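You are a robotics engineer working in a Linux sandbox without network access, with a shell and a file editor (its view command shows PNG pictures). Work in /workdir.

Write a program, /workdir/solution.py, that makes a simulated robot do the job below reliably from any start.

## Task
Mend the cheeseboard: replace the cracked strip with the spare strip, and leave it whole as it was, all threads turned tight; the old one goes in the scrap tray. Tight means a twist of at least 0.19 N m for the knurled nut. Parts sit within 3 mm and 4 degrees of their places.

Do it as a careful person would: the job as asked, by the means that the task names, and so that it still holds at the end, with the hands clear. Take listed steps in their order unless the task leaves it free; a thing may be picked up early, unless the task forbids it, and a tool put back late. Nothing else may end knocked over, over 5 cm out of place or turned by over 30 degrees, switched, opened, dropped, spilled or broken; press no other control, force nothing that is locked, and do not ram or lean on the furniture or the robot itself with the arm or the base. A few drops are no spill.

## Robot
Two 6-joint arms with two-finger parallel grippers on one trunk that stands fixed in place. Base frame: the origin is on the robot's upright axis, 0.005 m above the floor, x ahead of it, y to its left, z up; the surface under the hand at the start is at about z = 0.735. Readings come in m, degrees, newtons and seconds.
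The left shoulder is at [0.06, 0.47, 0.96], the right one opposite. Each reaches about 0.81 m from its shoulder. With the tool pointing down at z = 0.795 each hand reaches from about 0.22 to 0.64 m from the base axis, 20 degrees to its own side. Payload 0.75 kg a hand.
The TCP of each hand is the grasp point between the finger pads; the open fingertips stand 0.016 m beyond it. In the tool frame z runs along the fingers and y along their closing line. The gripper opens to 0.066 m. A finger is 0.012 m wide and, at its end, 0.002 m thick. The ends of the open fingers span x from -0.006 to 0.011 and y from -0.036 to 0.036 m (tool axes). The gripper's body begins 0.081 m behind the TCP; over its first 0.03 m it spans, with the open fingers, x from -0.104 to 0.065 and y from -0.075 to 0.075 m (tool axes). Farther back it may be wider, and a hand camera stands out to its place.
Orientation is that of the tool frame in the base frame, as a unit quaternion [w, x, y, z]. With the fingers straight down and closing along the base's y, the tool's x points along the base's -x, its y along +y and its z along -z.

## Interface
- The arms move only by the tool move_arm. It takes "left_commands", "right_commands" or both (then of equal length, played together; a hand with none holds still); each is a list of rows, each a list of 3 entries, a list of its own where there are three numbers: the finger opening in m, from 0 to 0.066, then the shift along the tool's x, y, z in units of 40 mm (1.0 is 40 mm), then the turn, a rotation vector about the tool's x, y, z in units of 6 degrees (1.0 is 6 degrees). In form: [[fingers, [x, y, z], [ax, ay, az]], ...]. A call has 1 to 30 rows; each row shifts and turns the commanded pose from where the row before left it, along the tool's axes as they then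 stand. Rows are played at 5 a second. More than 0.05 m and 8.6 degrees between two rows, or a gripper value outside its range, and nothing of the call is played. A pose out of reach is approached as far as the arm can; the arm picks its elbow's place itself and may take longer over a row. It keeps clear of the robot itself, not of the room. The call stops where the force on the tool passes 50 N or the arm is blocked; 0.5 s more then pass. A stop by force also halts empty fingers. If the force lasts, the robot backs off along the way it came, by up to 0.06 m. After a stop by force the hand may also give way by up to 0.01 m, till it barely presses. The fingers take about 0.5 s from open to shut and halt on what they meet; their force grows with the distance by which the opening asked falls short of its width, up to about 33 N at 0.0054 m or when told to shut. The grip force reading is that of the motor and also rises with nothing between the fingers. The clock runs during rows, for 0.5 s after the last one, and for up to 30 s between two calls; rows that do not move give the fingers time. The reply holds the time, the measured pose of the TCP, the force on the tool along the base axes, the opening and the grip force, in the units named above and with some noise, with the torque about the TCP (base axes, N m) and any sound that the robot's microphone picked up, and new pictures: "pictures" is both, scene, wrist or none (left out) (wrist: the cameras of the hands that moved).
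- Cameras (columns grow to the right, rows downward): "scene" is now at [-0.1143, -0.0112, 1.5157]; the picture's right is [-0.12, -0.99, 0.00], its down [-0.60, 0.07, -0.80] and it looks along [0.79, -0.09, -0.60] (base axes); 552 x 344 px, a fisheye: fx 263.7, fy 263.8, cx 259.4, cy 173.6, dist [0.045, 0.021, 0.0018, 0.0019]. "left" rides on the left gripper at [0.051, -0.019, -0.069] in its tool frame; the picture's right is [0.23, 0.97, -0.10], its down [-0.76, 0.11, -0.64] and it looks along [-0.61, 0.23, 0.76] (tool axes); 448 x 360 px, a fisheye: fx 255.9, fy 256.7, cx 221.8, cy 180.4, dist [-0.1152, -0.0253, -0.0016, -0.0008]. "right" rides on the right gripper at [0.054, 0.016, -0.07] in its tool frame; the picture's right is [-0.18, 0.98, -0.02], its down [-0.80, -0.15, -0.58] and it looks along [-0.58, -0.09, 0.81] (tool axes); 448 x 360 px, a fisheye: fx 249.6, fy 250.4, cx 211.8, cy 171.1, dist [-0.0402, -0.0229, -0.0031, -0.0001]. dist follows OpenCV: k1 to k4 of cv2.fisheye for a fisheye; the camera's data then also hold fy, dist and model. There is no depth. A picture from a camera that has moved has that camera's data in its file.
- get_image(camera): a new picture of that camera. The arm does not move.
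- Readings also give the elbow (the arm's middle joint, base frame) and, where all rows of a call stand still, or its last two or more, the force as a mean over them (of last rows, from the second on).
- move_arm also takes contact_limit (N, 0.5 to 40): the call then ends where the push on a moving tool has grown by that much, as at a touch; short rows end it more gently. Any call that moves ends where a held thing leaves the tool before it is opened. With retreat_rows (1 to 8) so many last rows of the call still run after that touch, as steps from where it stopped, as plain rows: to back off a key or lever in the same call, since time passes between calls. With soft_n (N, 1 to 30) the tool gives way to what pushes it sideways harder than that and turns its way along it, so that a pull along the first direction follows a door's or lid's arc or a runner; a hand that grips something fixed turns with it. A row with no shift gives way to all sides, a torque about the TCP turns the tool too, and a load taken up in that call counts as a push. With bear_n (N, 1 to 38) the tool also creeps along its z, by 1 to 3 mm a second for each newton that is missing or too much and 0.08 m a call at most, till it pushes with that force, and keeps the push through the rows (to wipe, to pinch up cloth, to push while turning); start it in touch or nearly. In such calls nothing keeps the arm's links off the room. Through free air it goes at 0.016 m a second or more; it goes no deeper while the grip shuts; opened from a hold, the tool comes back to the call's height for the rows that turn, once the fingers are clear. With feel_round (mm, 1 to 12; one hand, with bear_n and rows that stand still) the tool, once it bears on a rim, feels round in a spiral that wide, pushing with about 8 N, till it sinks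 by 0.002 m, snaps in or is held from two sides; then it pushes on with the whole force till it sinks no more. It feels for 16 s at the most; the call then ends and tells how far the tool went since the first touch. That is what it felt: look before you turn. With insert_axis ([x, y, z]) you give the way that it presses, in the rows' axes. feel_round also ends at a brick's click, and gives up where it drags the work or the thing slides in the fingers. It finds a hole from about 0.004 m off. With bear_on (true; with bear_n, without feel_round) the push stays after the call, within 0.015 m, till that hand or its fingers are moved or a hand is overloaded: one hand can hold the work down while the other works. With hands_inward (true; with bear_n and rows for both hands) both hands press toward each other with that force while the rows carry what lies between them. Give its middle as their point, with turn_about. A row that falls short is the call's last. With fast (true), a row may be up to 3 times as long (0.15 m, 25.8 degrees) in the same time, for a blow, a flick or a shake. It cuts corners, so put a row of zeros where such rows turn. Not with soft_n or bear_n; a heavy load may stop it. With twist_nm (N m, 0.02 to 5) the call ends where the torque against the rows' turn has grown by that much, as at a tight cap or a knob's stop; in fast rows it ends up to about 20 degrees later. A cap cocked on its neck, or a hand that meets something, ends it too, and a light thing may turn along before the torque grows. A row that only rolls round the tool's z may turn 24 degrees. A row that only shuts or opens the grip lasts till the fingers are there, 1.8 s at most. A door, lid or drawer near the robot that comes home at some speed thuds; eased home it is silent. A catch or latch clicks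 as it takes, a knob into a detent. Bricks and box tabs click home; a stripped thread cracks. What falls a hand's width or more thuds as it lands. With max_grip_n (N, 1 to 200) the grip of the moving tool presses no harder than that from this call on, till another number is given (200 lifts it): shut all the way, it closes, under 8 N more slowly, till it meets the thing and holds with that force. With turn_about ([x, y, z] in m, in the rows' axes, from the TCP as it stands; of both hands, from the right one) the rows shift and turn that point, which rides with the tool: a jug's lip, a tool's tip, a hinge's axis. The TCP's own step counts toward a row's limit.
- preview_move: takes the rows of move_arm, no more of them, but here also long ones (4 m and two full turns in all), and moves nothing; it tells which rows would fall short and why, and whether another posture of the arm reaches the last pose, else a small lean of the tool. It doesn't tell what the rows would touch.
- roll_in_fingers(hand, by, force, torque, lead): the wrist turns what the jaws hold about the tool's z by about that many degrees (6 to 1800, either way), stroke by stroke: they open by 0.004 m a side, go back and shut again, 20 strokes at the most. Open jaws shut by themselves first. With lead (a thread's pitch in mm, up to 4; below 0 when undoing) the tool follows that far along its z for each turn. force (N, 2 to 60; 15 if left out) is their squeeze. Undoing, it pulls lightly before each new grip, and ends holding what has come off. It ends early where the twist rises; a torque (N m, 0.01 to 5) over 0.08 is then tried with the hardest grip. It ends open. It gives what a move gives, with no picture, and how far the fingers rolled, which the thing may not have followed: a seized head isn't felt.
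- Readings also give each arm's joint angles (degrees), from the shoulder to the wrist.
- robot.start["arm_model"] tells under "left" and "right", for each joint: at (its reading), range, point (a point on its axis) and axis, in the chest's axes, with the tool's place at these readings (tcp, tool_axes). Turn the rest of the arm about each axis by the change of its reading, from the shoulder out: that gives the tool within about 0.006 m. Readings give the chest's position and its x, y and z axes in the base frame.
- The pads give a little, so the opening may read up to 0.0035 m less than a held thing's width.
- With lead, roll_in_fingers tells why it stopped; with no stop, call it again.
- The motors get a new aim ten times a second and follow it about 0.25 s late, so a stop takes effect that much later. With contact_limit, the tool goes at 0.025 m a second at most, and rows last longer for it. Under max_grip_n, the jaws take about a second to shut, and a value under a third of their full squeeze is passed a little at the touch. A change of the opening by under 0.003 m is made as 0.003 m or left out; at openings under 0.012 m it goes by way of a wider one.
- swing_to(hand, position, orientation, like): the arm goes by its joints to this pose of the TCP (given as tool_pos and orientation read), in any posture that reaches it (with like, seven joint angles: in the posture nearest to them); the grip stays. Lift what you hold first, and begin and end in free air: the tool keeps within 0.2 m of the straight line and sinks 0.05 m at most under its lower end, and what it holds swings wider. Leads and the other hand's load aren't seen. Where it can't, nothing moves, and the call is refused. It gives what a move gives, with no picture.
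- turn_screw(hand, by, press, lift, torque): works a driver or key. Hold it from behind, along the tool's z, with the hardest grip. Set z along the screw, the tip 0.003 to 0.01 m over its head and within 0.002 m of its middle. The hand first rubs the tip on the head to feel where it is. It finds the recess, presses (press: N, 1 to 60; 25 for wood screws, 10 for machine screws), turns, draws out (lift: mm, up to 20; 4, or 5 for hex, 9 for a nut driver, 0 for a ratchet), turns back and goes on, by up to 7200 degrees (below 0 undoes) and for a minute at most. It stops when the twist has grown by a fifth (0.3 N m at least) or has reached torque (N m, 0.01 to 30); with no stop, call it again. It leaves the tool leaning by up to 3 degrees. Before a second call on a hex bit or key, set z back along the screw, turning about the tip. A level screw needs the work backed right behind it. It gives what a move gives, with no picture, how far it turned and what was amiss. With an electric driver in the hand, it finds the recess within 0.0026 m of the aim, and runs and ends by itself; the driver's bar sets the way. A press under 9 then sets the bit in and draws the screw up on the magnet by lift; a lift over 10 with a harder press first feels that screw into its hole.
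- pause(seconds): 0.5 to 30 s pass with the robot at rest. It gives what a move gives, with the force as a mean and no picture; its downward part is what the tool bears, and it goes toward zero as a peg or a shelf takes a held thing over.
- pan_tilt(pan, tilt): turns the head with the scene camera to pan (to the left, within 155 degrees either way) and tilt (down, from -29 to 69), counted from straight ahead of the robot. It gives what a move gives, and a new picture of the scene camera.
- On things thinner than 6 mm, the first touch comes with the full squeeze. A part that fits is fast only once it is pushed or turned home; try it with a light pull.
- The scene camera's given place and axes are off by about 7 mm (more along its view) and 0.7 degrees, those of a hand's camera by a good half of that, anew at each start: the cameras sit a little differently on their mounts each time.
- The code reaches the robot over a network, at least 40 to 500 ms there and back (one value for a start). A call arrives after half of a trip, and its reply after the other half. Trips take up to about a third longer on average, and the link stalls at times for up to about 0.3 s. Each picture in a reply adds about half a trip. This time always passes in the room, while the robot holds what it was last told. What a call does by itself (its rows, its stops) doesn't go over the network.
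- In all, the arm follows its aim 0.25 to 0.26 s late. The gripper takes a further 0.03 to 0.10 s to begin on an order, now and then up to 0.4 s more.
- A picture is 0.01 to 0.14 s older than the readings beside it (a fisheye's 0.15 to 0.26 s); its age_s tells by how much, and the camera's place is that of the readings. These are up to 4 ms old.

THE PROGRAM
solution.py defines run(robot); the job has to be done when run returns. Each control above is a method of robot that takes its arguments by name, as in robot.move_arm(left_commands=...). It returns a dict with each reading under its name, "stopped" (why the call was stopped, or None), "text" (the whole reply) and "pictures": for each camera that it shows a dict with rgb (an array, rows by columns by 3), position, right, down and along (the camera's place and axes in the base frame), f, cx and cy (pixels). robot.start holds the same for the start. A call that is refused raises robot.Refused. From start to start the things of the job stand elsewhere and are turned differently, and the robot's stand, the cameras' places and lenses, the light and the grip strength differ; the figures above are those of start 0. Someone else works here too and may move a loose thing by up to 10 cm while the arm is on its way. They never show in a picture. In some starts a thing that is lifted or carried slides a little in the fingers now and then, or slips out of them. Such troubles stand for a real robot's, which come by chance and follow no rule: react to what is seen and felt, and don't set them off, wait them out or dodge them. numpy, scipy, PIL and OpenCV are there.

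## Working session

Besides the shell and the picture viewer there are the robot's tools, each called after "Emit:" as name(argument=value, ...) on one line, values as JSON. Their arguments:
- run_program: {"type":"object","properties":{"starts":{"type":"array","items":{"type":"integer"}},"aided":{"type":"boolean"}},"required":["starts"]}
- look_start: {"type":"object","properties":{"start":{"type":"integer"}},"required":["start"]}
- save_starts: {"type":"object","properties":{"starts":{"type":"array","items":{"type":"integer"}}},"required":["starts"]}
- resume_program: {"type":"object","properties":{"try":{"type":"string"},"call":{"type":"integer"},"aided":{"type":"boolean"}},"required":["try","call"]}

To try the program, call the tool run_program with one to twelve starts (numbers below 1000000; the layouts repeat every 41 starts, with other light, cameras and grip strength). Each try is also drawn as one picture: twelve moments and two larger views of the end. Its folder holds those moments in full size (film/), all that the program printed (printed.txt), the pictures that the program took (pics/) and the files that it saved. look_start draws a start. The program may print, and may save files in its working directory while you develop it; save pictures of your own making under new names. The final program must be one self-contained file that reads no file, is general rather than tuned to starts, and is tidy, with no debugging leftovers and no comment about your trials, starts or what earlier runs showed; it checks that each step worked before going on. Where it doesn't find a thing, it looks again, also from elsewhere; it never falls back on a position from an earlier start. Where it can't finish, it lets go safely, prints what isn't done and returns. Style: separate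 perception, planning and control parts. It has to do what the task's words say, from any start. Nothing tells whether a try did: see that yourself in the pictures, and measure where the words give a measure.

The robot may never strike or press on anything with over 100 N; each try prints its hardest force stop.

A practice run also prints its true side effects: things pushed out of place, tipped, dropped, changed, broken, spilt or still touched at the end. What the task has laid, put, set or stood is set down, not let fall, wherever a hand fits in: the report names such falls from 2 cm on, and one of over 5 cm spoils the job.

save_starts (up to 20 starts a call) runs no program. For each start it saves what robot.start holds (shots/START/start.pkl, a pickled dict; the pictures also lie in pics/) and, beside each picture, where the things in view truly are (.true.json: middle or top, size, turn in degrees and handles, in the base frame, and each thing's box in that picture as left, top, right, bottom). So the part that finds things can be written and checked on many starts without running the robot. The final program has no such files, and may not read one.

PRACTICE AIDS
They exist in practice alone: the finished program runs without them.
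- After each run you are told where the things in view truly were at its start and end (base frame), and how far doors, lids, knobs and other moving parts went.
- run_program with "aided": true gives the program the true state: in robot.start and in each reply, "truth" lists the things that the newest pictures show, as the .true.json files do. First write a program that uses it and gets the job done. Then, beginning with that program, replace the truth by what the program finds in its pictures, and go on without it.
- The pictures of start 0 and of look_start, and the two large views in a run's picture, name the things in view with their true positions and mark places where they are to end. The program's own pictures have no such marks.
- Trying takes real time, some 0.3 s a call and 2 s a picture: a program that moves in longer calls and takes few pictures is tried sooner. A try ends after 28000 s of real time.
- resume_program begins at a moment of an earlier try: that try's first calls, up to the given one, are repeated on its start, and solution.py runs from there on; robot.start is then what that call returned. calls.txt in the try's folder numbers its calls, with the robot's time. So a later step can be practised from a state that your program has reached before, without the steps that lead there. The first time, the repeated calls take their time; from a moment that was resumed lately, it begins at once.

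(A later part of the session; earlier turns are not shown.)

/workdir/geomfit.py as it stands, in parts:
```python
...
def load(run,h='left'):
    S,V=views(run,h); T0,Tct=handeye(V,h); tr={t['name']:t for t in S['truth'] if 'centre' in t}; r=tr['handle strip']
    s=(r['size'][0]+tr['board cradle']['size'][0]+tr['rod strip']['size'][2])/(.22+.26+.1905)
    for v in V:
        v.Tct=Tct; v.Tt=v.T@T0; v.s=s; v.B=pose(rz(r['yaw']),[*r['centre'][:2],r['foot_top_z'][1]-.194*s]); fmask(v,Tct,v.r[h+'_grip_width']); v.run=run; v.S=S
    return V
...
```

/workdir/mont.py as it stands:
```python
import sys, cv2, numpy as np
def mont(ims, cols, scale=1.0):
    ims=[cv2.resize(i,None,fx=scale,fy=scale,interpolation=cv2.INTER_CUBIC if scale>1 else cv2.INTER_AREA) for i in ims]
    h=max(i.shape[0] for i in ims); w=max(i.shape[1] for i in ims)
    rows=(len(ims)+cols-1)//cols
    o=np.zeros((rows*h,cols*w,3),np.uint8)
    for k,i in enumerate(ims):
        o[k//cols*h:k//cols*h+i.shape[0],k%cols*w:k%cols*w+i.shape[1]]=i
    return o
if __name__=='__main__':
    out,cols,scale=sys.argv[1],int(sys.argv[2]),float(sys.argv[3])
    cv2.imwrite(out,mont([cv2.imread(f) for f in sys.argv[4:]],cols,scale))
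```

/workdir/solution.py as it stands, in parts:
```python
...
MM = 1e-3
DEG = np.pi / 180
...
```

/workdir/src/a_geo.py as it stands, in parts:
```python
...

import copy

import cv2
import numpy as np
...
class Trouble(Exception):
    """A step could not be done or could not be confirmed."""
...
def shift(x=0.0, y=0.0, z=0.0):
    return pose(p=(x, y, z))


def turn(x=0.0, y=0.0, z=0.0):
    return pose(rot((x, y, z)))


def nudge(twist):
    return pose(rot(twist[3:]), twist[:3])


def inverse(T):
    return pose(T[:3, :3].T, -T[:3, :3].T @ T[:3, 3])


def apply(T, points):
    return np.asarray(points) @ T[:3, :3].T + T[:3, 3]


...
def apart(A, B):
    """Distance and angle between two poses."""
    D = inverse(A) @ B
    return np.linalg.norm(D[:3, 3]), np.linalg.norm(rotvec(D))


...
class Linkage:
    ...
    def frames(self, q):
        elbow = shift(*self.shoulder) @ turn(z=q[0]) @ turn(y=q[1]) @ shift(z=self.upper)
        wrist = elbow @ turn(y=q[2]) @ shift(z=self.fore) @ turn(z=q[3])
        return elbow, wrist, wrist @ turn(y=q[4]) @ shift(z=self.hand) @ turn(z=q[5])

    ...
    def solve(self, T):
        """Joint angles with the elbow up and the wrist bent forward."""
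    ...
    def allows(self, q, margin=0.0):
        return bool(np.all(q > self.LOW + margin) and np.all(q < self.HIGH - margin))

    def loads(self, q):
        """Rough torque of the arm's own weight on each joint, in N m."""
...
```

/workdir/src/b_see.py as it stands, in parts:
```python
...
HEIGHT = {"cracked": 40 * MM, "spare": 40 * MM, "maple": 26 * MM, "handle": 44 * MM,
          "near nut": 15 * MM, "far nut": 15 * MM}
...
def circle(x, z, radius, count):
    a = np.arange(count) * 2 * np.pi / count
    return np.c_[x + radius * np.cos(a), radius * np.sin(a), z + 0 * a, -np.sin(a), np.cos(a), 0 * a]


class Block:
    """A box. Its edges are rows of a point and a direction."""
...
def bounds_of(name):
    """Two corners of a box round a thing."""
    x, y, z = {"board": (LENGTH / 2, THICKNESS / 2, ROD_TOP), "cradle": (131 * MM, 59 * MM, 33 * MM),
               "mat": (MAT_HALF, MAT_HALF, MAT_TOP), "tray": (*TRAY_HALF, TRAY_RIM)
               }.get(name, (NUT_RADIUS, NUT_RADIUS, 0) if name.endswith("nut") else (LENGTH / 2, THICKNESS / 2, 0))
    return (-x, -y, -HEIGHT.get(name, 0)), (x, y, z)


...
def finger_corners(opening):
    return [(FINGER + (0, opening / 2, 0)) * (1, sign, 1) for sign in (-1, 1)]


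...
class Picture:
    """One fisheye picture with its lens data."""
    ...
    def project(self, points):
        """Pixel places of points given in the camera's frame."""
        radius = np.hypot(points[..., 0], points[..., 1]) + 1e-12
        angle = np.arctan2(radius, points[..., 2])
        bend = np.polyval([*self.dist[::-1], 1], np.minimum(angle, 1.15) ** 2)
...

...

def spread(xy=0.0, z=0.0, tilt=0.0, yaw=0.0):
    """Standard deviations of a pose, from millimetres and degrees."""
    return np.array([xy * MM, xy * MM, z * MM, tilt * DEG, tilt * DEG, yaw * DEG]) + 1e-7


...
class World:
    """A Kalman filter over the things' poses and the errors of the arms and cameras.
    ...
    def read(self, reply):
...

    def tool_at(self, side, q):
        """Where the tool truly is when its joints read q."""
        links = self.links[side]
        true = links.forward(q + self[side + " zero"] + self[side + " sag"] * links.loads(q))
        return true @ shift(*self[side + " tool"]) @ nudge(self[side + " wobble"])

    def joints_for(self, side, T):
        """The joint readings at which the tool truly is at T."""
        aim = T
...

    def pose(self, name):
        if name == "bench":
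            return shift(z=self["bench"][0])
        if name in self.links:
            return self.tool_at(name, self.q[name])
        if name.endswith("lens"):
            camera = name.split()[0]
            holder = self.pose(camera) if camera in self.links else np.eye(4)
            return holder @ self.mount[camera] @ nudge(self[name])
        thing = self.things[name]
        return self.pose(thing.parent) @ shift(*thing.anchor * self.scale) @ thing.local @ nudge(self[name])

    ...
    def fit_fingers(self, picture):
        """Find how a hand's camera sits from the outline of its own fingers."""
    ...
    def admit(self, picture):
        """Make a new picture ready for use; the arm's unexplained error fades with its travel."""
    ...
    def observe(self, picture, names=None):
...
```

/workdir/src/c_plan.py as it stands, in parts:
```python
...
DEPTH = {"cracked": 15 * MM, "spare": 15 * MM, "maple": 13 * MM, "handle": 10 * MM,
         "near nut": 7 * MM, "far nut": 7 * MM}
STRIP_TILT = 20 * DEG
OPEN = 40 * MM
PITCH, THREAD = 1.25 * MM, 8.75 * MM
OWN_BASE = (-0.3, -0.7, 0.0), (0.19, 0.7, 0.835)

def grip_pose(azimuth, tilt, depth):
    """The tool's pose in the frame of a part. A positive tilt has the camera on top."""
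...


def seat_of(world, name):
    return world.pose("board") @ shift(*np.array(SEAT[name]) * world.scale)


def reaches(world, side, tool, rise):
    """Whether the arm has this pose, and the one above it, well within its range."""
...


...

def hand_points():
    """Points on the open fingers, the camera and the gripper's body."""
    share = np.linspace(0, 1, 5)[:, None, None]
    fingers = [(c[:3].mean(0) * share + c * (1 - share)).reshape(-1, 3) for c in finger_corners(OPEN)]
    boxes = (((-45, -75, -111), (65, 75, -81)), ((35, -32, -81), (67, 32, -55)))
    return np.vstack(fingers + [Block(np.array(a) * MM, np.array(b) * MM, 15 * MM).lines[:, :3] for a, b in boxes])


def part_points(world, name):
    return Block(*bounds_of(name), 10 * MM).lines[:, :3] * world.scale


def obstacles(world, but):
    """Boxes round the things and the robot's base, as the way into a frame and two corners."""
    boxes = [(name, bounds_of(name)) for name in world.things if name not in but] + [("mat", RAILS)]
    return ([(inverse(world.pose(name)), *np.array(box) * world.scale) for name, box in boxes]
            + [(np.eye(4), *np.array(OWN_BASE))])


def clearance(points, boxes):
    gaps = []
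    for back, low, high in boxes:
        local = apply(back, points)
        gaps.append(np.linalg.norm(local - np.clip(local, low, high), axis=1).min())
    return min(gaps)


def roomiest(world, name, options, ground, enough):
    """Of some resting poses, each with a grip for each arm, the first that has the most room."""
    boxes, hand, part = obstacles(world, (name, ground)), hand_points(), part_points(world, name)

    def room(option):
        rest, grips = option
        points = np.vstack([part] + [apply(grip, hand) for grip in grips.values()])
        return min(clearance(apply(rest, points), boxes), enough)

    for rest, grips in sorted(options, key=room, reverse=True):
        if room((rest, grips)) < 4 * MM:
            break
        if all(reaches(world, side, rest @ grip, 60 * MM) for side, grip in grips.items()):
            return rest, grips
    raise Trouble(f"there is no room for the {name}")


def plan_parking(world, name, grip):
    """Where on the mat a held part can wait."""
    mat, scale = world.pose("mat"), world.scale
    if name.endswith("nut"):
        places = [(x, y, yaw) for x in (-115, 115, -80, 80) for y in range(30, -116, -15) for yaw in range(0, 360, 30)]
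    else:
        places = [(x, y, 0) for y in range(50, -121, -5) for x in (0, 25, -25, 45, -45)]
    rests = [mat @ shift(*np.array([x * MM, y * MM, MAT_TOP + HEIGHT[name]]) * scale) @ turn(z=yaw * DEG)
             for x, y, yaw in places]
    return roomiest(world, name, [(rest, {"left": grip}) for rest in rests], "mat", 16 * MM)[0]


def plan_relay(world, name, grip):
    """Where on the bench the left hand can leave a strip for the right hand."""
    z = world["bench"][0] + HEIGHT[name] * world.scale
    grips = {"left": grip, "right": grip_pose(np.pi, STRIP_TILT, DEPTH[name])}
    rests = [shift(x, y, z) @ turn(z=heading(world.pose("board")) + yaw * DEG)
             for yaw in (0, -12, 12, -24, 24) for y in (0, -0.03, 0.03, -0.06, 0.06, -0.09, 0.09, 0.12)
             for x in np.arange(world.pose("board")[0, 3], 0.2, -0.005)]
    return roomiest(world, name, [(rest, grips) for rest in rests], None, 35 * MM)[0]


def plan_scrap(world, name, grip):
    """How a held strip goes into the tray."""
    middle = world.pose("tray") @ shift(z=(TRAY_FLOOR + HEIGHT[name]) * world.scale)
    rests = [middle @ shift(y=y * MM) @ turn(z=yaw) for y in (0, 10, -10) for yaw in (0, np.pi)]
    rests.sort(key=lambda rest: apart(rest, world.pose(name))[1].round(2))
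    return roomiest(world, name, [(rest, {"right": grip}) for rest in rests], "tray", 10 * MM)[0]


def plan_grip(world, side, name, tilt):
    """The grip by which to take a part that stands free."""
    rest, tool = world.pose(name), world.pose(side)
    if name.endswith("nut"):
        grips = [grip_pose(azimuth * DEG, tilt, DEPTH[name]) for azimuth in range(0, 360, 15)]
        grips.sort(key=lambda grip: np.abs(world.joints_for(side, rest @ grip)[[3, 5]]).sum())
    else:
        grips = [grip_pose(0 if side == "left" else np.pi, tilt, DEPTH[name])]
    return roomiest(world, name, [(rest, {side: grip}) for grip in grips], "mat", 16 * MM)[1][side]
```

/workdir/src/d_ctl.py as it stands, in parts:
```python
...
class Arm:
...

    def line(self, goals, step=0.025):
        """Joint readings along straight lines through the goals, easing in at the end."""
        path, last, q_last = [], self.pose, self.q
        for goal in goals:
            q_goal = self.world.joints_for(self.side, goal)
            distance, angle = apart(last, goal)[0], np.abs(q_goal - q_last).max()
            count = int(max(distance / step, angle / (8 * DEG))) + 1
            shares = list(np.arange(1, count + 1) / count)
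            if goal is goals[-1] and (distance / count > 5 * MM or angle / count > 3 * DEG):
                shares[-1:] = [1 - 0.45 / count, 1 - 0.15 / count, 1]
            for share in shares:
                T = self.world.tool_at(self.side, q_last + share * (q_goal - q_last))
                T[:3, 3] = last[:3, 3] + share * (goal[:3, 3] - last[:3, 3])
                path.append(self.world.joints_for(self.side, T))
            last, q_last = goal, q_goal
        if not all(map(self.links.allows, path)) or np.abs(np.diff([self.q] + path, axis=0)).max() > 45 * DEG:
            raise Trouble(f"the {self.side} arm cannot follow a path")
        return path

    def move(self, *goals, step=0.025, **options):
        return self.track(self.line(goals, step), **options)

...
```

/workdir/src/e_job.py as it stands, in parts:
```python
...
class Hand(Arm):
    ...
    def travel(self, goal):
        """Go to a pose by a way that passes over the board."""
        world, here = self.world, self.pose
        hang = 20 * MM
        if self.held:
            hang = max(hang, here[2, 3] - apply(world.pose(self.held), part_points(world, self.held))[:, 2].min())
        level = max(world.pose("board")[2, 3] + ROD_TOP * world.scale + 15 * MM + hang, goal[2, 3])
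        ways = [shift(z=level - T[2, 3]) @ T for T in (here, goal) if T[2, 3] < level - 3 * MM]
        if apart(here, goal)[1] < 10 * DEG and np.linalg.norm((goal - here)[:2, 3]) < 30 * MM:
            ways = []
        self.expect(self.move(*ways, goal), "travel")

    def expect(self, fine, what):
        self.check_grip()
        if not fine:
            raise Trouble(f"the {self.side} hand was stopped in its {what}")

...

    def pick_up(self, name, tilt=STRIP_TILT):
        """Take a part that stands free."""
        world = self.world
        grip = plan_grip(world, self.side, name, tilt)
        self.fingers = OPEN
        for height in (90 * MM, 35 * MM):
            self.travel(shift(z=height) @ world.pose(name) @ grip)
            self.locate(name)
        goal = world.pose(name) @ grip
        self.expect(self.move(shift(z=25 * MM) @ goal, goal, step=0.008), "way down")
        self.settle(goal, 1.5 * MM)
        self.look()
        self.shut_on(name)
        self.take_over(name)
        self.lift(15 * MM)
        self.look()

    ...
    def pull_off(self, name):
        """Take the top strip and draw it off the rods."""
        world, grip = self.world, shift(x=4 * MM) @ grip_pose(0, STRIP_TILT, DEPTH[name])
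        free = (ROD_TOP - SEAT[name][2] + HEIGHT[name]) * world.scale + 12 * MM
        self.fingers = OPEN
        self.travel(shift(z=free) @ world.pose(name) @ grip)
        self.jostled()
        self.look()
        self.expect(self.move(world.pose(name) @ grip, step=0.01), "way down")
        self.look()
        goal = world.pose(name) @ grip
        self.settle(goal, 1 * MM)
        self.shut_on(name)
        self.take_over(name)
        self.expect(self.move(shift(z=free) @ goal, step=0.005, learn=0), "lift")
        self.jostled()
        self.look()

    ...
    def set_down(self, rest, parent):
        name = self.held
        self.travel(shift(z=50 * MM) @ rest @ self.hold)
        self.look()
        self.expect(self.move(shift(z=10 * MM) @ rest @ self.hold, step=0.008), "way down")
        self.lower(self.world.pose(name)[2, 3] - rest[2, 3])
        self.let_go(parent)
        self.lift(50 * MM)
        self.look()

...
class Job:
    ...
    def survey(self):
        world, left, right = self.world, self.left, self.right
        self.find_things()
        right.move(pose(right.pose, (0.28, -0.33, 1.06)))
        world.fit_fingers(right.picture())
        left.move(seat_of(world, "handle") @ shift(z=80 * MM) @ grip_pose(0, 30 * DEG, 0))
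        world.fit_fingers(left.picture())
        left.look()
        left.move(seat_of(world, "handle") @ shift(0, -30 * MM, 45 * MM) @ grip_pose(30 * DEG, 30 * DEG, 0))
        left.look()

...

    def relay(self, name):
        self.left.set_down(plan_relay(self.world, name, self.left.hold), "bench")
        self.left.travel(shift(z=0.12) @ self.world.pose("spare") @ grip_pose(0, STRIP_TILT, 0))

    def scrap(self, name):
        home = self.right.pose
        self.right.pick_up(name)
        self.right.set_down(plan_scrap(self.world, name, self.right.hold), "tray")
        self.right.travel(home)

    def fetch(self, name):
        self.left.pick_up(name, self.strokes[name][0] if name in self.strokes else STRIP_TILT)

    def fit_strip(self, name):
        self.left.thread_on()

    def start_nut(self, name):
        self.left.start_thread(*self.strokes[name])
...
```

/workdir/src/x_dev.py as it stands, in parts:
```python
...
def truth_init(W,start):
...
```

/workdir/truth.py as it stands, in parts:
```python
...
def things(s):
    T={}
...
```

```bash
cd /workdir && python3 - <<'E'
p='/workdir/src/b_see.py'; s=open(p).read()
a=s.index('        aim = T\n'); b=s.index('    def pose(self, name)')
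s=s[:a]+'''        links = self.links[side]
        q = links.solve(T @ inverse(shift(*self[side + " tool"]) @ nudge(self[side + " wobble"]))) - self[side + " zero"]
        return q - self[side + " sag"] * links.loads(q - self[side + " sag"] * links.loads(q))

'''+s[b:]
open(p,'w').write(s)
E
cat > plate2.py <<'E'
import sys; sys.path.insert(0,'src')
from x_dev import *
from mont import mont
log=pickle.load(open('runs/016_start1/log.pkl','rb'))
st=log[0][2]; W=World(st); truth_init(W,st); ims=[]
for n,(f,k,r) in enumerate(log[:21]):
    if n and r.get('pictures') and 'left' in r['pictures']:
        W.read(r); p=Picture('left',r['pictures']['left'])
        if n==3: W.fit_fingers(p)
        W.admit(p); W.observe(p); print(n,W.pose('left lens')[:3,3],W['bench'])
        im=cv2.resize(p.rgb[...,::-1],None,fx=1.5,fy=1.5); im=np.clip((im/255.)**.6*255,0,255).astype(np.uint8)
        for x,z,col in((.2,.74,(0,255,0)),(.18,.79,(255,0,0)),(.163,.833,(0,0,255))):
            P=np.c_[np.full(60,x),np.linspace(-.6,.6,60),np.full(60,z)]
            for u in p.project(apply(inverse(W.pose('left lens')),P)): cv2.circle(im,tuple((u*1.5).astype(int).tolist()),1,col,-1)
        ims.append(im)
p=Picture('scene',st['pictures']['scene']); W.admit(p); W.observe(p); im=cv2.resize(p.rgb[...,::-1],None,fx=1.2,fy=1.2)
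for x,z,col in((.2,.74,(0,255,0)),(.18,.79,(255,0,0)),(.163,.833,(0,0,255))):
    P=np.c_[np.full(60,x),np.linspace(-.6,.6,60),np.full(60,z)]
    for u in p.project(apply(inverse(W.pose('scene lens')),P)): cv2.circle(im,tuple((u*1.2).astype(int).tolist()),1,col,-1)
cv2.imwrite('v/a.png',mont([ims[0],ims[1],ims[2],im],2))
E
python3 plate2.py
```

```text
3 [0.41 0.11 1.1 ] [0.73]
5 [0.38 0.11 1.05] [0.73]
7 [0.4  0.12 1.03] [0.73]
10 [0.44 0.2  1.03] [0.73]
17 [0.4  0.12 1.01] [0.73]
20 [0.4  0.12 1.01] [0.73]
```

View /workdir/v/a.png

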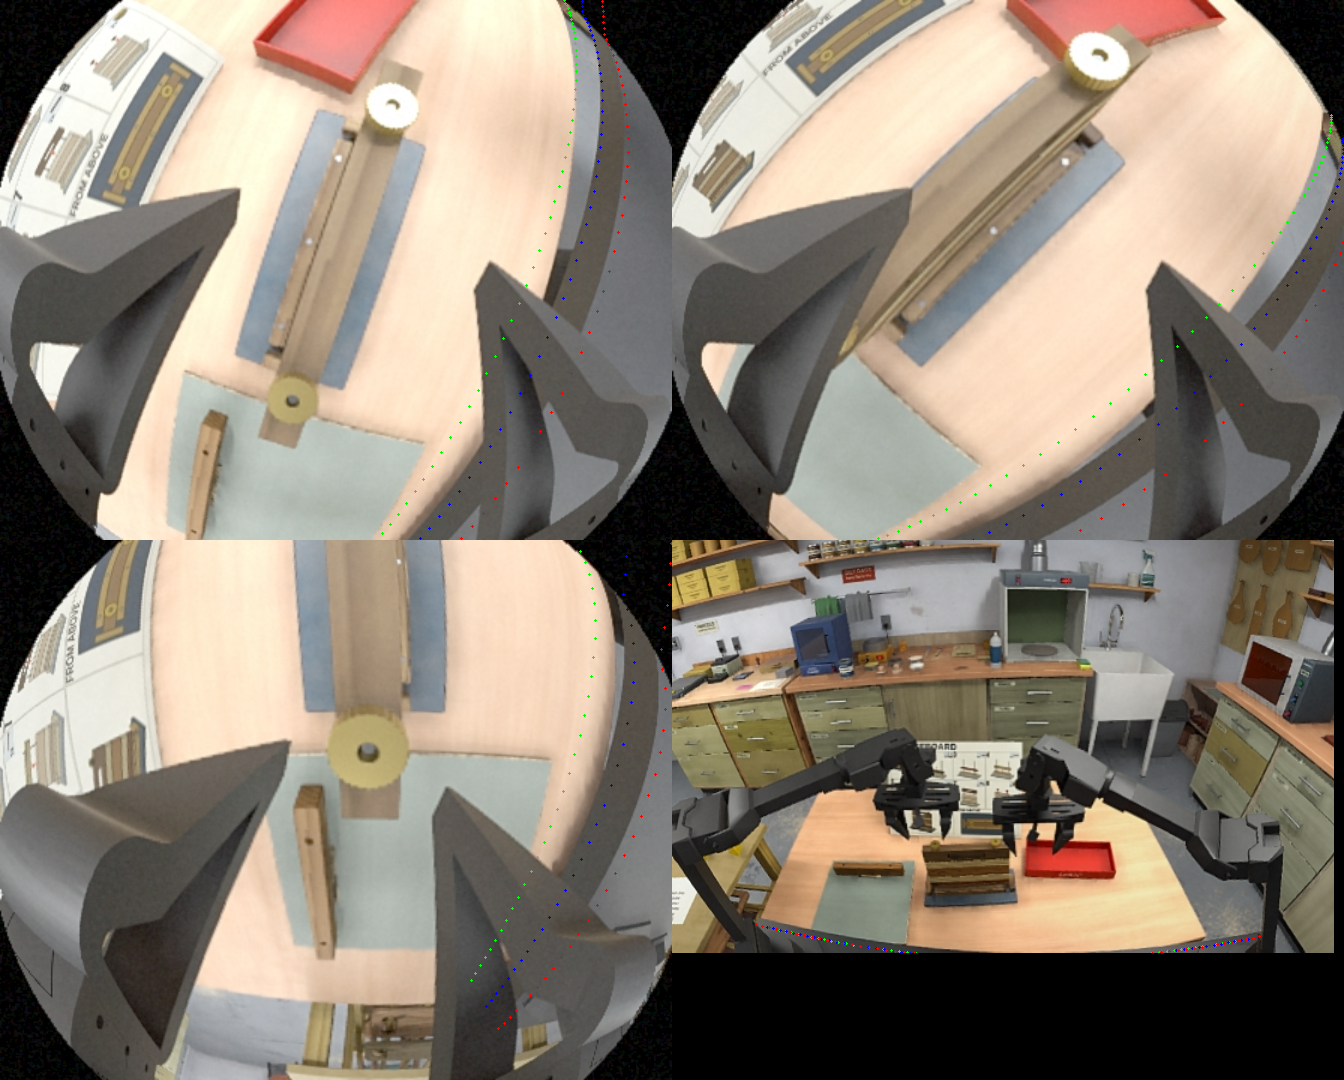

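```bash
cd /workdir && python3 - <<'E'
p='/workdir/src/c_plan.py'; s=open(p).read()
s=s.replace('(0.19, 0.7, 0.835)','(0.165, 0.7, 0.835)')
a=s.index('def hand_points'); b=s.index('def part_points')
s=s[:a]+'''def hand_points():
    """Points on the open fingers, the camera and the gripper's body."""
    share = np.linspace(0, 1, 7)[:, None, None]
    fingers = [(c[2] * share + c[3:6] * (1 - share)).reshape(-1, 3) for c in finger_corners(OPEN)]
    boxes = (((-45, -75, -111), (65, 75, -81)), ((35, -32, -81), (67, 32, -55)))
    return np.vstack(fingers + [Block(np.array(a) * MM, np.array(b) * MM, 15 * MM).lines[:, :3] for a, b in boxes])


'''+s[b:]
a=s.index('def obstacles'); b=s.index('def clearance')
s=s[:a]+'''def obstacles(world, but):
    """Boxes round the things and the robot's base, as the way into a frame and two corners."""
    return [(np.eye(4), *np.array(OWN_BASE))] + [(inverse(world.pose(name)), *np.array(bounds_of(name)) * world.scale)
                                                 for name in world.things if name not in but]


'''+s[b:]
s=s.replace('''def roomiest(''','''def plan_line(world, side, start, goals, step=0.025):
    """Joint readings along straight lines through the goals, easing in at the end."""
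    links, path = world.links[side], [world.joints_for(side, start)]
    for goal in goals:
        first, last = path[-1], world.joints_for(side, goal)
        distance, angle = apart(start, goal)[0], np.abs(last - first).max()
        count = int(max(distance / step, angle / (8 * DEG))) + 1
        shares = list(np.arange(1, count + 1) / count)
        if goal is goals[-1] and (distance / count > 5 * MM or angle / count > 3 * DEG):
            shares[-1:] = [1 - 0.45 / count, 1 - 0.15 / count, 1]
        for share in shares:
            T = world.tool_at(side, first + share * (last - first))
            T[:3, 3] = start[:3, 3] + share * (goal[:3, 3] - start[:3, 3])
            path.append(world.joints_for(side, T))
        start = goal
    if not all(links.allows(q, -4 * DEG) for q in path) or np.abs(np.diff(path, axis=0)).max() > 45 * DEG:
        raise Trouble(f"the {side} arm cannot follow a path")
    return path[1:]


def plan_way(world, side, goal, held):
    """The lowest way up, across and down that keeps the hand and its load clear of everything."""
    start, points, boxes = world.pose(side), hand_points(), obstacles(world, (held,))
    if held:
        points = np.vstack([points, apply(inverse(start) @ world.pose(held), part_points(world, held))])
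    for level in max(start[2, 3], goal[2, 3]) + np.arange(0, 0.3, 0.01):
        up, over = (shift(z=level - T[2, 3]) @ T for T in (start, goal))
        if all(clearance(apply(world.tool_at(side, q), points), boxes) > 11 * MM
               for q in plan_line(world, side, up, [over])):
            return [T for T, end in ((up, start), (over, goal)) if level > end[2, 3] + MM] + [goal]
    raise Trouble(f"the {side} hand has no clear way")


def roomiest(''')
s=s.replace('''for y in range(30, -116, -15)''','''for y in range(25, -116, -14)''').replace("range(50, -121, -5)","range(40, -121, -5)")
a=s.index('    z = world["bench"][0] + HEIGHT'); b=s.index('def plan_scrap')
s=s[:a]+'''    level = world.pose("cradle") @ shift(z=HEIGHT[name] * world.scale)
    grips = {"left": grip, "right": grip_pose(np.pi, STRIP_TILT, DEPTH[name])}
    rests = [level @ shift(x * MM, y * MM) @ turn(z=yaw * DEG)
             for yaw in (0, -10, 10) for x in range(-50, 300, 20) for y in range(-90, -141, -5)]
    rests = sorted((rest for rest in rests if abs(rest[1, 3]) < 0.08), key=lambda rest: abs(rest[1, 3]) > 0.03)
    return roomiest(world, name, [(rest, grips) for rest in rests], None, 25 * MM)[0]


'''+s[b:]
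s=s.replace("reaches(world, side, rest @ grip, 60 * MM)","reaches(world, side, rest @ grip, 90 * MM)")
open(p,'w').write(s)
p='/workdir/src/d_ctl.py'; s=open(p).read()
a=s.index('    def line('); b=s.index('    def move(')
s=s[:a]+s[b:]
s=s.replace("self.line(goals, step)","plan_line(self.world, self.side, self.pose, goals, step)")
open(p,'w').write(s)
p='/workdir/src/e_job.py'; s=open(p).read()
a=s.index('        """Go to a pose by a way'); b=s.index('    def expect')
s=s[:a]+'''        self.expect(self.move(*plan_way(self.world, self.side, goal, self.held)), "travel")

'''+s[b:]
s=s.replace("grip_pose(0, 30 * DEG, 0)","grip_pose(0, 22 * DEG, 0)").replace("grip_pose(30 * DEG, 30 * DEG, 0)","grip_pose(30 * DEG, 25 * DEG, 0)")
s=s.replace("* world.scale + 12 * MM\n","* world.scale + 15 * MM\n")
open(p,'w').write(s)
E
cat > mockall.sh <<'E'
export OMP_NUM_THREADS=1; python3 mock.py $(seq 0 19) > v/m1.txt 2>&1 & python3 mock.py $(seq 20 39) > v/m2.txt 2>&1; wait; cat v/m1.txt v/m2.txt > v/m.txt; grep -c ' ok ' v/m.txt; grep -v ' ok ' v/m.txt
E
time bash mockall.sh; grep -E '^(9|22|35|8|33|32|0) ' v/m.txt
```

```text
33
0 FAIL scrap ['cracked'] the right arm cannot follow a path pick_up:79 travel:34 plan_way:104 plan_line:92 695 238 [(0, 330), (-40, 108)] ne(0.49,0.48)23 fa(0.44,0.48)25 ha(0.50,0.35)17 ma(0.43,0.33)19 cr(0.39,0.06)30
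7 FAIL scrap ['cracked'] the right arm cannot follow a path pick_up:79 travel:34 plan_way:104 plan_line:92 619 217 [(0, 330), (-24, 120)] ne(0.45,0.50)23 fa(0.39,0.50)27 ha(0.45,0.36)18 ma(0.36,0.34)17 cr(0.33,0.08)28
15 FAIL relay ['cracked'] there is no room for the cracked plan_relay:145 rr:39 roomiest:123 540 159 [(0, 330), (0, 330)] ne(0.44,0.55)30 fa(0.39,0.56)18 ha(0.35,0.41)17 ma(0.28,0.44)20
21 FAIL scrap ['cracked'] the right arm cannot follow a path pick_up:79 travel:34 plan_way:104 plan_line:92 564 165 [(0, 336), (0, 336)] ne(0.42,0.56)27 fa(0.38,0.56)17 ha(0.44,0.43)17 ma(0.37,0.42)17 cr(0.31,0.08)31
29 FAIL scrap ['cracked'] the right arm cannot follow a path pick_up:79 travel:34 plan_way:104 plan_line:92 620 212 [(0, 330), (-24, 126)] ne(0.48,0.50)28 fa(0.42,0.51)27 ha(0.48,0.36)18 ma(0.39,0.35)17 cr(0.33,0.07)27
33 FAIL relay ['cracked'] there is no room for the cracked plan_relay:145 rr:39 roomiest:123 625 209 [(0, 330), (-24, 132)] ne(0.45,0.56)30 fa(0.39,0.56)28 ha(0.37,0.41)16 ma(0.30,0.43)19
36 FAIL scrap ['cracked'] the right arm cannot follow a path pick_up:79 travel:34 plan_way:104 plan_line:92 670 230 [(0, 330), (-32, 114)] ne(0.50,0.50)28 fa(0.45,0.50)27 ha(0.50,0.36)18 ma(0.42,0.35)16 cr(0.37,0.07)28
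0 FAIL scrap ['cracked'] the right arm cannot follow a path pick_up:79 travel:34 plan_way:104 plan_line:92 695 238 [(0, 330), (-40, 108)] ne(0.49,0.48)23 fa(0.44,0.48)25 ha(0.50,0.35)17 ma(0.43,0.33)19 cr(0.39,0.06)30
8 ok 993 295 [(0, 336), (0, 336)] ne(0.37,0.52)22 fa(0.33,0.52)17 ha(0.37,0.38)17 ma(0.31,0.38)16 cr(0.26,-0.02)19
9 ok 1080 333 [(0, 330), (-8, 174)] ne(0.31,0.51)58 fa(0.25,0.51)17 ha(0.34,0.38)18 ma(0.27,0.34)18 cr(0.26,0.06)23
22 ok 1097 368 [(0, 330), (-8, 186)] ne(0.40,0.48)23 fa(0.34,0.49)28 ha(0.39,0.35)17 ma(0.33,0.35)16 cr(0.26,0.08)19
32 ok 1071 362 [(0, 330), (-8, 186)] ne(0.45,0.49)25 fa(0.39,0.50)25 ha(0.43,0.36)16 ma(0.37,0.37)16 cr(0.29,0.08)30
33 FAIL relay ['cracked'] there is no room for the cracked plan_relay:145 rr:39 roomiest:123 625 209 [(0, 330), (-24, 132)] ne(0.45,0.56)30 fa(0.39,0.56)28 ha(0.37,0.41)16 ma(0.30,0.43)19
35 ok 1037 308 [(0, 330), (0, 330)] ne(0.33,0.54)23 fa(0.28,0.54)18 ha(0.25,0.39)18 ma(0.32,0.39)11 cr(0.25,-0.05)8
real	2m21.777s
user	4m40.420s
sys	0m0.312s
```

```bash
cd /workdir && python3 - <<'E'
p='/workdir/src/c_plan.py'; s=open(p).read()
a=s.index('    for level in max(start[2, 3]'); b=s.index('    raise Trouble(f"the {side} hand has no clear way")')
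s=s[:a]+'''    for level in min(start[2, 3], goal[2, 3]) + np.arange(0, 0.4, 0.01):
        up, over = (shift(z=level - T[2, 3]) @ T if level > T[2, 3] else T for T in (start, goal))
        tools = [world.tool_at(side, q) for q in plan_line(world, side, up, [over])]
        needed = [min(20 * MM, 11 * MM + 0.1 * min(apart(T, start)[0], apart(T, goal)[0])) for T in tools]
        if all(clearance(apply(T, points), boxes) > room for T, room in zip(tools, needed)):
            return [T for T, end in ((up, start), (over, goal)) if T is not end] + [goal]
'''+s[b:]
s=s.replace('''STRIP_TILT = 20 * DEG
''','')
s=s.replace('''def seat_of(''','''def strip_grip(side, name):
    """Each hand leans along a strip toward its own shoulder."""
    return grip_pose(0, 20 * DEG, DEPTH[name]) if side == "left" else grip_pose(np.pi, 30 * DEG, DEPTH[name])


def seat_of(''')
s=s.replace('grip_pose(np.pi, STRIP_TILT, DEPTH[name])}','strip_grip("right", name)}')
s=s.replace('[grip_pose(0 if side == "left" else np.pi, tilt, DEPTH[name])]','[strip_grip(side, name)]')
s=s.replace('''for yaw in (0, -10, 10) for x in range(-50, 300, 20) for y in range(-90, -141, -5)]
    rests = sorted((rest for rest in rests if abs(rest[1, 3]) < 0.08), key=lambda rest: abs(rest[1, 3]) > 0.03)''','''for yaw in (0, -10, 10) for x in range(-50, 300, 20) for y in range(-90, -156 + 2 * abs(yaw), -5)]
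    rests = sorted((rest for rest in rests if abs(rest[1, 3]) < 0.15), key=lambda rest: abs(rest[1, 3]) // 0.04)''')
s=s.replace("None, 25 * MM)[0]","None, 20 * MM)[0]")
open(p,'w').write(s)
p='/workdir/src/e_job.py'; s=open(p).read()
s=s.replace("grip_pose(0, STRIP_TILT, DEPTH[name])","strip_grip(self.side, name)").replace("tilt=STRIP_TILT","tilt=0.0").replace("grip_pose(0, STRIP_TILT, 0)",'strip_grip("left", "spare")').replace("else STRIP_TILT","else 0.0")
open(p,'w').write(s)
E
time bash mockall.sh; grep -E '^(9|22|35|8|33|32|0|15) ' v/m.txt
```

```text
30
4 FAIL start_nut ['far nut'] the left arm cannot follow a path start_thread:250 travel:34 plan_way:107 plan_line:96 1009 338 [(0, 330), (-40, 108)] ne(0.41,0.43)21 fa(0.35,0.43)28 ha(0.42,0.29)18 ma(0.33,0.29)16 cr(0.31,0.03)22
20 FAIL start_nut ['far nut'] the left arm cannot follow a path start_thread:250 travel:34 plan_way:107 plan_line:96 1014 356 [(0, 330), (-32, 96)] ne(0.42,0.44)19 fa(0.37,0.44)26 ha(0.43,0.31)17 ma(0.37,0.28)16 cr(0.33,0.02)24
23 FAIL start_nut ['far nut'] the left arm cannot follow a path start_thread:250 travel:34 plan_way:107 plan_line:96 895 299 [(0, 330), (-16, 144)] ne(0.38,0.50)18 fa(0.33,0.50)26 ha(0.40,0.37)17 ma(0.33,0.34)20 cr(0.31,0.04)24
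24 FAIL start_nut ['far nut'] the left arm cannot follow a path start_thread:250 travel:34 plan_way:107 plan_line:96 1017 356 [(0, 330), (-32, 96)] ne(0.42,0.47)22 fa(0.37,0.47)28 ha(0.44,0.33)18 ma(0.35,0.32)16 cr(0.34,0.04)31
25 FAIL start_nut ['far nut'] the left arm cannot follow a path start_thread:250 travel:34 plan_way:107 plan_line:96 964 317 [(0, 330), (-32, 132)] ne(0.40,0.49)20 fa(0.35,0.49)17 ha(0.42,0.36)17 ma(0.36,0.35)17 cr(0.34,0.03)24
29 FAIL start_nut ['far nut'] the left arm cannot follow a path start_thread:250 travel:34 plan_way:107 plan_line:96 935 314 [(0, 330), (-24, 126)] ne(0.48,0.50)28 fa(0.42,0.51)27 ha(0.48,0.36)18 ma(0.39,0.35)17 cr(0.31,0.03)20
32 FAIL start_nut ['far nut'] the left arm cannot follow a path start_thread:250 travel:34 plan_way:107 plan_line:96 896 303 [(0, 330), (-8, 186)] ne(0.45,0.49)25 fa(0.39,0.50)25 ha(0.43,0.36)16 ma(0.37,0.37)16 cr(0.29,0.08)25
35 FAIL relay ['cracked'] the left arm cannot follow a path set_down:133 travel:34 plan_way:107 plan_line:96 540 160 [(0, 330), (0, 330)] ne(0.33,0.54)23 fa(0.28,0.54)18 ha(0.25,0.39)18 ma(0.32,0.39)11 cr(0.26,-0.15)13
38 FAIL start_nut ['far nut'] the left arm cannot follow a path start_thread:250 travel:34 plan_way:107 plan_line:96 934 305 [(0, 336), (-24, 144)] ne(0.40,0.51)25 fa(0.34,0.51)28 ha(0.41,0.36)18 ma(0.32,0.36)16 cr(0.31,0.04)22
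39 FAIL scrap ['cracked'] there is no room for the cracked plan_scrap:158 rr:39 roomiest:128 574 170 [(0, 336), (0, 336)] ne(0.37,0.52)22 fa(0.33,0.52)16 ha(0.37,0.38)17 ma(0.30,0.38)17 cr(0.26,0.02)23
0 ok 1206 403 [(0, 330), (-40, 108)] ne(0.49,0.48)23 fa(0.44,0.48)25 ha(0.50,0.35)17 ma(0.43,0.33)19 cr(0.39,0.07)25
8 ok 992 296 [(0, 336), (0, 336)] ne(0.37,0.52)22 fa(0.33,0.52)17 ha(0.37,0.38)17 ma(0.31,0.38)16 cr(0.27,-0.10)22
9 ok 1079 335 [(0, 330), (-8, 174)] ne(0.31,0.51)58 fa(0.25,0.51)17 ha(0.34,0.38)18 ma(0.27,0.34)18 cr(0.26,0.08)23
15 ok 1036 308 [(0, 330), (0, 330)] ne(0.44,0.55)30 fa(0.39,0.56)18 ha(0.35,0.41)17 ma(0.28,0.44)20 cr(0.30,0.11)21
22 ok 1096 368 [(0, 330), (-8, 186)] ne(0.40,0.48)23 fa(0.34,0.49)28 ha(0.39,0.35)17 ma(0.33,0.35)16 cr(0.27,0.12)18
32 FAIL start_nut ['far nut'] the left arm cannot follow a path start_thread:250 travel:34 plan_way:107 plan_line:96 896 303 [(0, 330), (-8, 186)] ne(0.45,0.49)25 fa(0.39,0.50)25 ha(0.43,0.36)16 ma(0.37,0.37)16 cr(0.29,0.08)25
33 ok 1154 379 [(0, 330), (-24, 132)] ne(0.45,0.56)30 fa(0.39,0.56)28 ha(0.37,0.41)16 ma(0.30,0.43)19 cr(0.32,0.15)10 cr(0.32,0.15)10
35 FAIL relay ['cracked'] the left arm cannot follow a path set_down:133 travel:34 plan_way:107 plan_line:96 540 160 [(0, 330), (0, 330)] ne(0.33,0.54)23 fa(0.28,0.54)18 ha(0.25,0.39)18 ma(0.32,0.39)11 cr(0.26,-0.15)13
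real	4m36.174s
user	8m29.262s
sys	0m0.300s
```

```bash
cd /workdir && python3 - <<'E'
p='/workdir/src/c_plan.py'; s=open(p).read()
a=s.index('    for level in min(start[2, 3]'); b=s.index('def roomiest')
s=s[:a]+'''    level = max(start[2, 3], goal[2, 3])
    ups, overs = ([shift(z=z - T[2, 3]) @ T for z in np.unique([T[2, 3], *(level + DETOURS)])] for T in (start, goal))
    best, way = 0.5, None
    for up, over in sorted(itertools.product(ups, overs), key=lambda ends: ends[0][2, 3] + ends[1][2, 3]):
        try:
            tools = [world.tool_at(side, q) for q in plan_line(world, side, up, [over])]
        except Trouble:
            continue
        ease = min(clearance(apply(T, points), boxes)
                   / min(20 * MM, *(10 * MM + 0.1 * np.linalg.norm((T - end)[:3, 3]) for end in (start, goal)))
                   for T in tools)
        if ease > best:
            best, way = ease, [T for T, end in ((up, start), (over, goal)) if T[2, 3] > end[2, 3] + MM] + [goal]
        if best >= 1:
            break
    if way is None:
        raise Trouble(f"the {side} hand has no clear way")
    return way


'''+s[b:]
s=s.replace("OWN_BASE =","DETOURS = np.array([0, 8, 20, 45, 90, 150]) * MM\nOWN_BASE =")
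s=s.replace("30 * DEG, DEPTH","26 * DEG, DEPTH").replace("rest @ grip, 90 * MM","rest @ grip, 75 * MM")
open(p,'w').write(s)
p='/workdir/src/e_job.py'; s=open(p).read()
s=s.replace("(90 * MM, 35 * MM)","(75 * MM, 35 * MM)")
open(p,'w').write(s)
p='/workdir/src/a_geo.py'; s=open(p).read()
s=s.replace("import copy\n","import copy\nimport itertools\n")
open(p,'w').write(s)
E
time bash mockall.sh; grep -E '^(9|22|35|8|33|32|0|15) ' v/m.txt
```

```text
32
1 FAIL scrap ['cracked'] the right hand has no clear way set_down:133 travel:34 plan_way:122 581 172 [(0, 336), (0, 330)] ne(0.35,0.50)19 fa(0.31,0.50)16 ha(0.37,0.37)17 ma(0.30,0.36)17 cr(0.30,0.04)25
5 FAIL scrap ['cracked'] the right hand has no clear way set_down:133 travel:34 plan_way:122 616 199 [(0, 330), (-16, 162)] ne(0.45,0.52)29 fa(0.40,0.52)17 ha(0.45,0.38)18 ma(0.38,0.38)18 cr(0.31,0.03)23
14 FAIL scrap ['cracked'] the right hand has no clear way set_down:133 travel:34 plan_way:122 575 171 [(0, 336), (0, 336)] ne(0.36,0.55)25 fa(0.32,0.55)18 ha(0.38,0.41)18 ma(0.31,0.40)18 cr(0.27,0.02)22
23 FAIL scrap ['cracked'] the right hand has no clear way set_down:133 travel:34 plan_way:122 624 210 [(0, 330), (-16, 144)] ne(0.38,0.50)18 fa(0.33,0.50)26 ha(0.40,0.37)17 ma(0.33,0.34)20 cr(0.31,0.04)24
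24 FAIL scrap ['cracked'] the right hand has no clear way set_down:133 travel:34 plan_way:122 712 259 [(0, 330), (-32, 96)] ne(0.42,0.47)22 fa(0.37,0.47)28 ha(0.44,0.33)18 ma(0.35,0.32)16 cr(0.34,0.04)31
33 FAIL relay ['cracked'] there is no room for the cracked plan_relay:162 rr:39 roomiest:140 625 210 [(0, 330), (-24, 132)] ne(0.45,0.56)30 fa(0.39,0.56)28 ha(0.37,0.41)16 ma(0.30,0.43)19
35 FAIL relay ['cracked'] the left hand has no clear way travel:34 plan_way:122 556 165 [(0, 330), (0, 330)] ne(0.33,0.54)23 fa(0.28,0.54)18 ha(0.25,0.39)18 ma(0.32,0.39)11 cr(0.26,-0.15)13
39 FAIL scrap ['cracked'] the right hand has no clear way set_down:133 travel:34 plan_way:122 575 170 [(0, 336), (0, 336)] ne(0.37,0.52)22 fa(0.33,0.52)16 ha(0.37,0.38)17 ma(0.30,0.38)17 cr(0.26,0.02)23
0 ok 1202 402 [(0, 330), (-40, 108)] ne(0.49,0.48)23 fa(0.44,0.48)25 ha(0.50,0.35)17 ma(0.43,0.33)19 cr(0.39,0.07)25
8 ok 989 295 [(0, 336), (0, 336)] ne(0.37,0.52)22 fa(0.33,0.52)17 ha(0.37,0.38)17 ma(0.31,0.38)16 cr(0.27,-0.10)22
9 ok 1077 334 [(0, 330), (-8, 174)] ne(0.31,0.51)58 fa(0.25,0.51)17 ha(0.34,0.38)18 ma(0.27,0.34)18 cr(0.26,0.08)23
15 ok 1032 307 [(0, 330), (0, 330)] ne(0.44,0.55)30 fa(0.39,0.56)18 ha(0.35,0.41)17 ma(0.28,0.44)20 cr(0.30,0.11)21
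22 ok 1095 367 [(0, 330), (-8, 186)] ne(0.40,0.48)23 fa(0.34,0.49)28 ha(0.39,0.35)17 ma(0.33,0.35)16 cr(0.27,0.12)19
32 ok 1067 361 [(0, 330), (-8, 186)] ne(0.45,0.49)25 fa(0.39,0.50)25 ha(0.43,0.36)16 ma(0.37,0.37)16 cr(0.29,0.08)25
33 FAIL relay ['cracked'] there is no room for the cracked plan_relay:162 rr:39 roomiest:140 625 210 [(0, 330), (-24, 132)] ne(0.45,0.56)30 fa(0.39,0.56)28 ha(0.37,0.41)16 ma(0.30,0.43)19
35 FAIL relay ['cracked'] the left hand has no clear way travel:34 plan_way:122 556 165 [(0, 330), (0, 330)] ne(0.33,0.54)23 fa(0.28,0.54)18 ha(0.25,0.39)18 ma(0.32,0.39)11 cr(0.26,-0.15)13
real	3m53.263s
user	7m36.680s
sys	0m0.361s
```

```bash
cd /workdir && python3 - <<'E'
p='/workdir/src/c_plan.py'; s=open(p).read()
a=s.index('    best, way = 0.5, None'); b=s.index('def roomiest')
s=s[:a]+'''    routes = [route for up, over in sorted(itertools.product(ups, overs), key=lambda e: e[0][2, 3] + e[1][2, 3])
              for route in ([up, over], [up, pose(up, (up[0, 3], *over[1:3, 3])), over])]
    best, way = 0.5, None
    for route in routes:
        try:
            tools = [world.tool_at(side, q) for q in plan_line(world, side, route[0], route[1:])]
        except Trouble:
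            continue
        ease = min(clearance(apply(T, points), boxes)
                   / min(20 * MM, *(10 * MM + 0.1 * np.linalg.norm((T - end)[:3, 3]) for end in (start, goal)))
                   for T in tools)
        if ease > best:
            best, way = ease, route
        if best >= 1:
            break
    if way is None:
        raise Trouble(f"the {side} hand has no clear way")
    return [T for T in way if min(apart(T, start)[0], apart(T, goal)[0]) > MM] + [goal]


'''+s[b:]
s=s.replace('''    return grip_pose(0, 20 * DEG, DEPTH[name]) if side == "left" else grip_pose(np.pi, 26 * DEG, DEPTH[name])''','''    if side == "left":
        return shift(x=4 * MM) @ grip_pose(0, 20 * DEG, DEPTH[name])
    return shift(x=12 * MM) @ grip_pose(np.pi, 25 * DEG, DEPTH[name])''')
s=s.replace('''    for rest, grips in sorted(options''','''    def feasible(side, tool):
        elbow, wrist, _ = world.links[side].frames(world.joints_for(side, tool))
        forearm = np.linspace(elbow[:3, 3], wrist[:3, 3], 20)
        return reaches(world, side, tool, 75 * MM) and clearance(forearm, boxes) > 45 * MM

    for rest, grips in sorted(options''')
s=s.replace("reaches(world, side, rest @ grip, 75 * MM) for","feasible(side, rest @ grip) for")
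s=s.replace("def plan_scrap(world, name, grip)","def plan_scrap(world, side, name, grip)").replace('{"right": grip}) for rest in rests], "tray"','{side: grip}) for rest in rests], "tray"')
s=s.replace("shift(y=y * MM) @ turn(z=yaw) for y in (0, 10, -10) for yaw in (0, np.pi)]","shift(x * MM, y * MM) @ turn(z=yaw)\n             for y in (0, 12, -12) for x in (0, 8, -8) for yaw in (0, np.pi)]")
open(p,'w').write(s)
p='/workdir/src/e_job.py'; s=open(p).read()
s=s.replace("shift(x=4 * MM) @ strip_grip","strip_grip")
a=s.index('    def relay('); b=s.index('    def fetch(')
s=s[:a]+'''    def relay(self, name):
        try:
            place = plan_scrap(self.world, "left", name, self.left.hold), "tray"
        except Trouble:
            place = plan_relay(self.world, name, self.left.hold), "bench"
        self.left.set_down(*place)
        self.left.travel(shift(z=0.12) @ self.world.pose("spare") @ strip_grip("left", "spare"))

    def scrap(self, name):
        if self.world.things[name].parent == "tray":
            return
        home = self.right.pose
        self.right.pick_up(name)
        self.right.set_down(plan_scrap(self.world, "right", name, self.right.hold), "tray")
        self.right.travel(home)

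'''+s[b:]
s=s.replace("self.travel(shift(z=50 * MM) @ rest","self.travel(shift(z=60 * MM) @ rest")
open(p,'w').write(s)
E
export OMP_NUM_THREADS=1; time (python3 mock.py 1 5 14 23 & python3 mock.py 24 33 35 39; wait)
```

```text
1 ok 1001 298 [(0, 336), (0, 330)] ne(0.35,0.50)19 fa(0.31,0.50)16 ha(0.37,0.37)17 ma(0.30,0.36)17 cr(0.30,0.04)25
24 ok 1233 432 [(0, 330), (-32, 96)] ne(0.42,0.47)22 fa(0.37,0.47)28 ha(0.44,0.33)18 ma(0.35,0.32)16 cr(0.34,0.04)31
33 ok 1126 366 [(0, 330), (-24, 132)] ne(0.45,0.56)30 fa(0.39,0.56)28 ha(0.37,0.41)16 ma(0.30,0.43)19
5 ok 1092 343 [(0, 330), (-16, 162)] ne(0.45,0.52)29 fa(0.40,0.52)17 ha(0.45,0.38)18 ma(0.38,0.38)18 cr(0.31,0.03)23
14 ok 1047 307 [(0, 336), (0, 336)] ne(0.36,0.55)25 fa(0.32,0.55)18 ha(0.38,0.41)18 ma(0.31,0.40)18 cr(0.27,0.02)22
35 ok 1041 309 [(0, 330), (0, 330)] ne(0.33,0.54)23 fa(0.28,0.54)18 ha(0.25,0.39)18 ma(0.32,0.39)11 cr(0.26,-0.13)14
23 ok 1067 351 [(0, 330), (-16, 144)] ne(0.38,0.50)18 fa(0.33,0.50)26 ha(0.40,0.37)17 ma(0.33,0.34)20 cr(0.31,0.04)24
39 ok 995 295 [(0, 336), (0, 336)] ne(0.37,0.52)22 fa(0.33,0.52)16 ha(0.37,0.38)17 ma(0.30,0.38)17 cr(0.26,0.02)23
real	0m56.901s
user	1m49.472s
sys	0m0.241s
```

```bash
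cd /workdir && ./mk.sh a_geo.py b_see.py c_plan.py d_ctl.py e_job.py x_run.py
```

```text
(no output)
```

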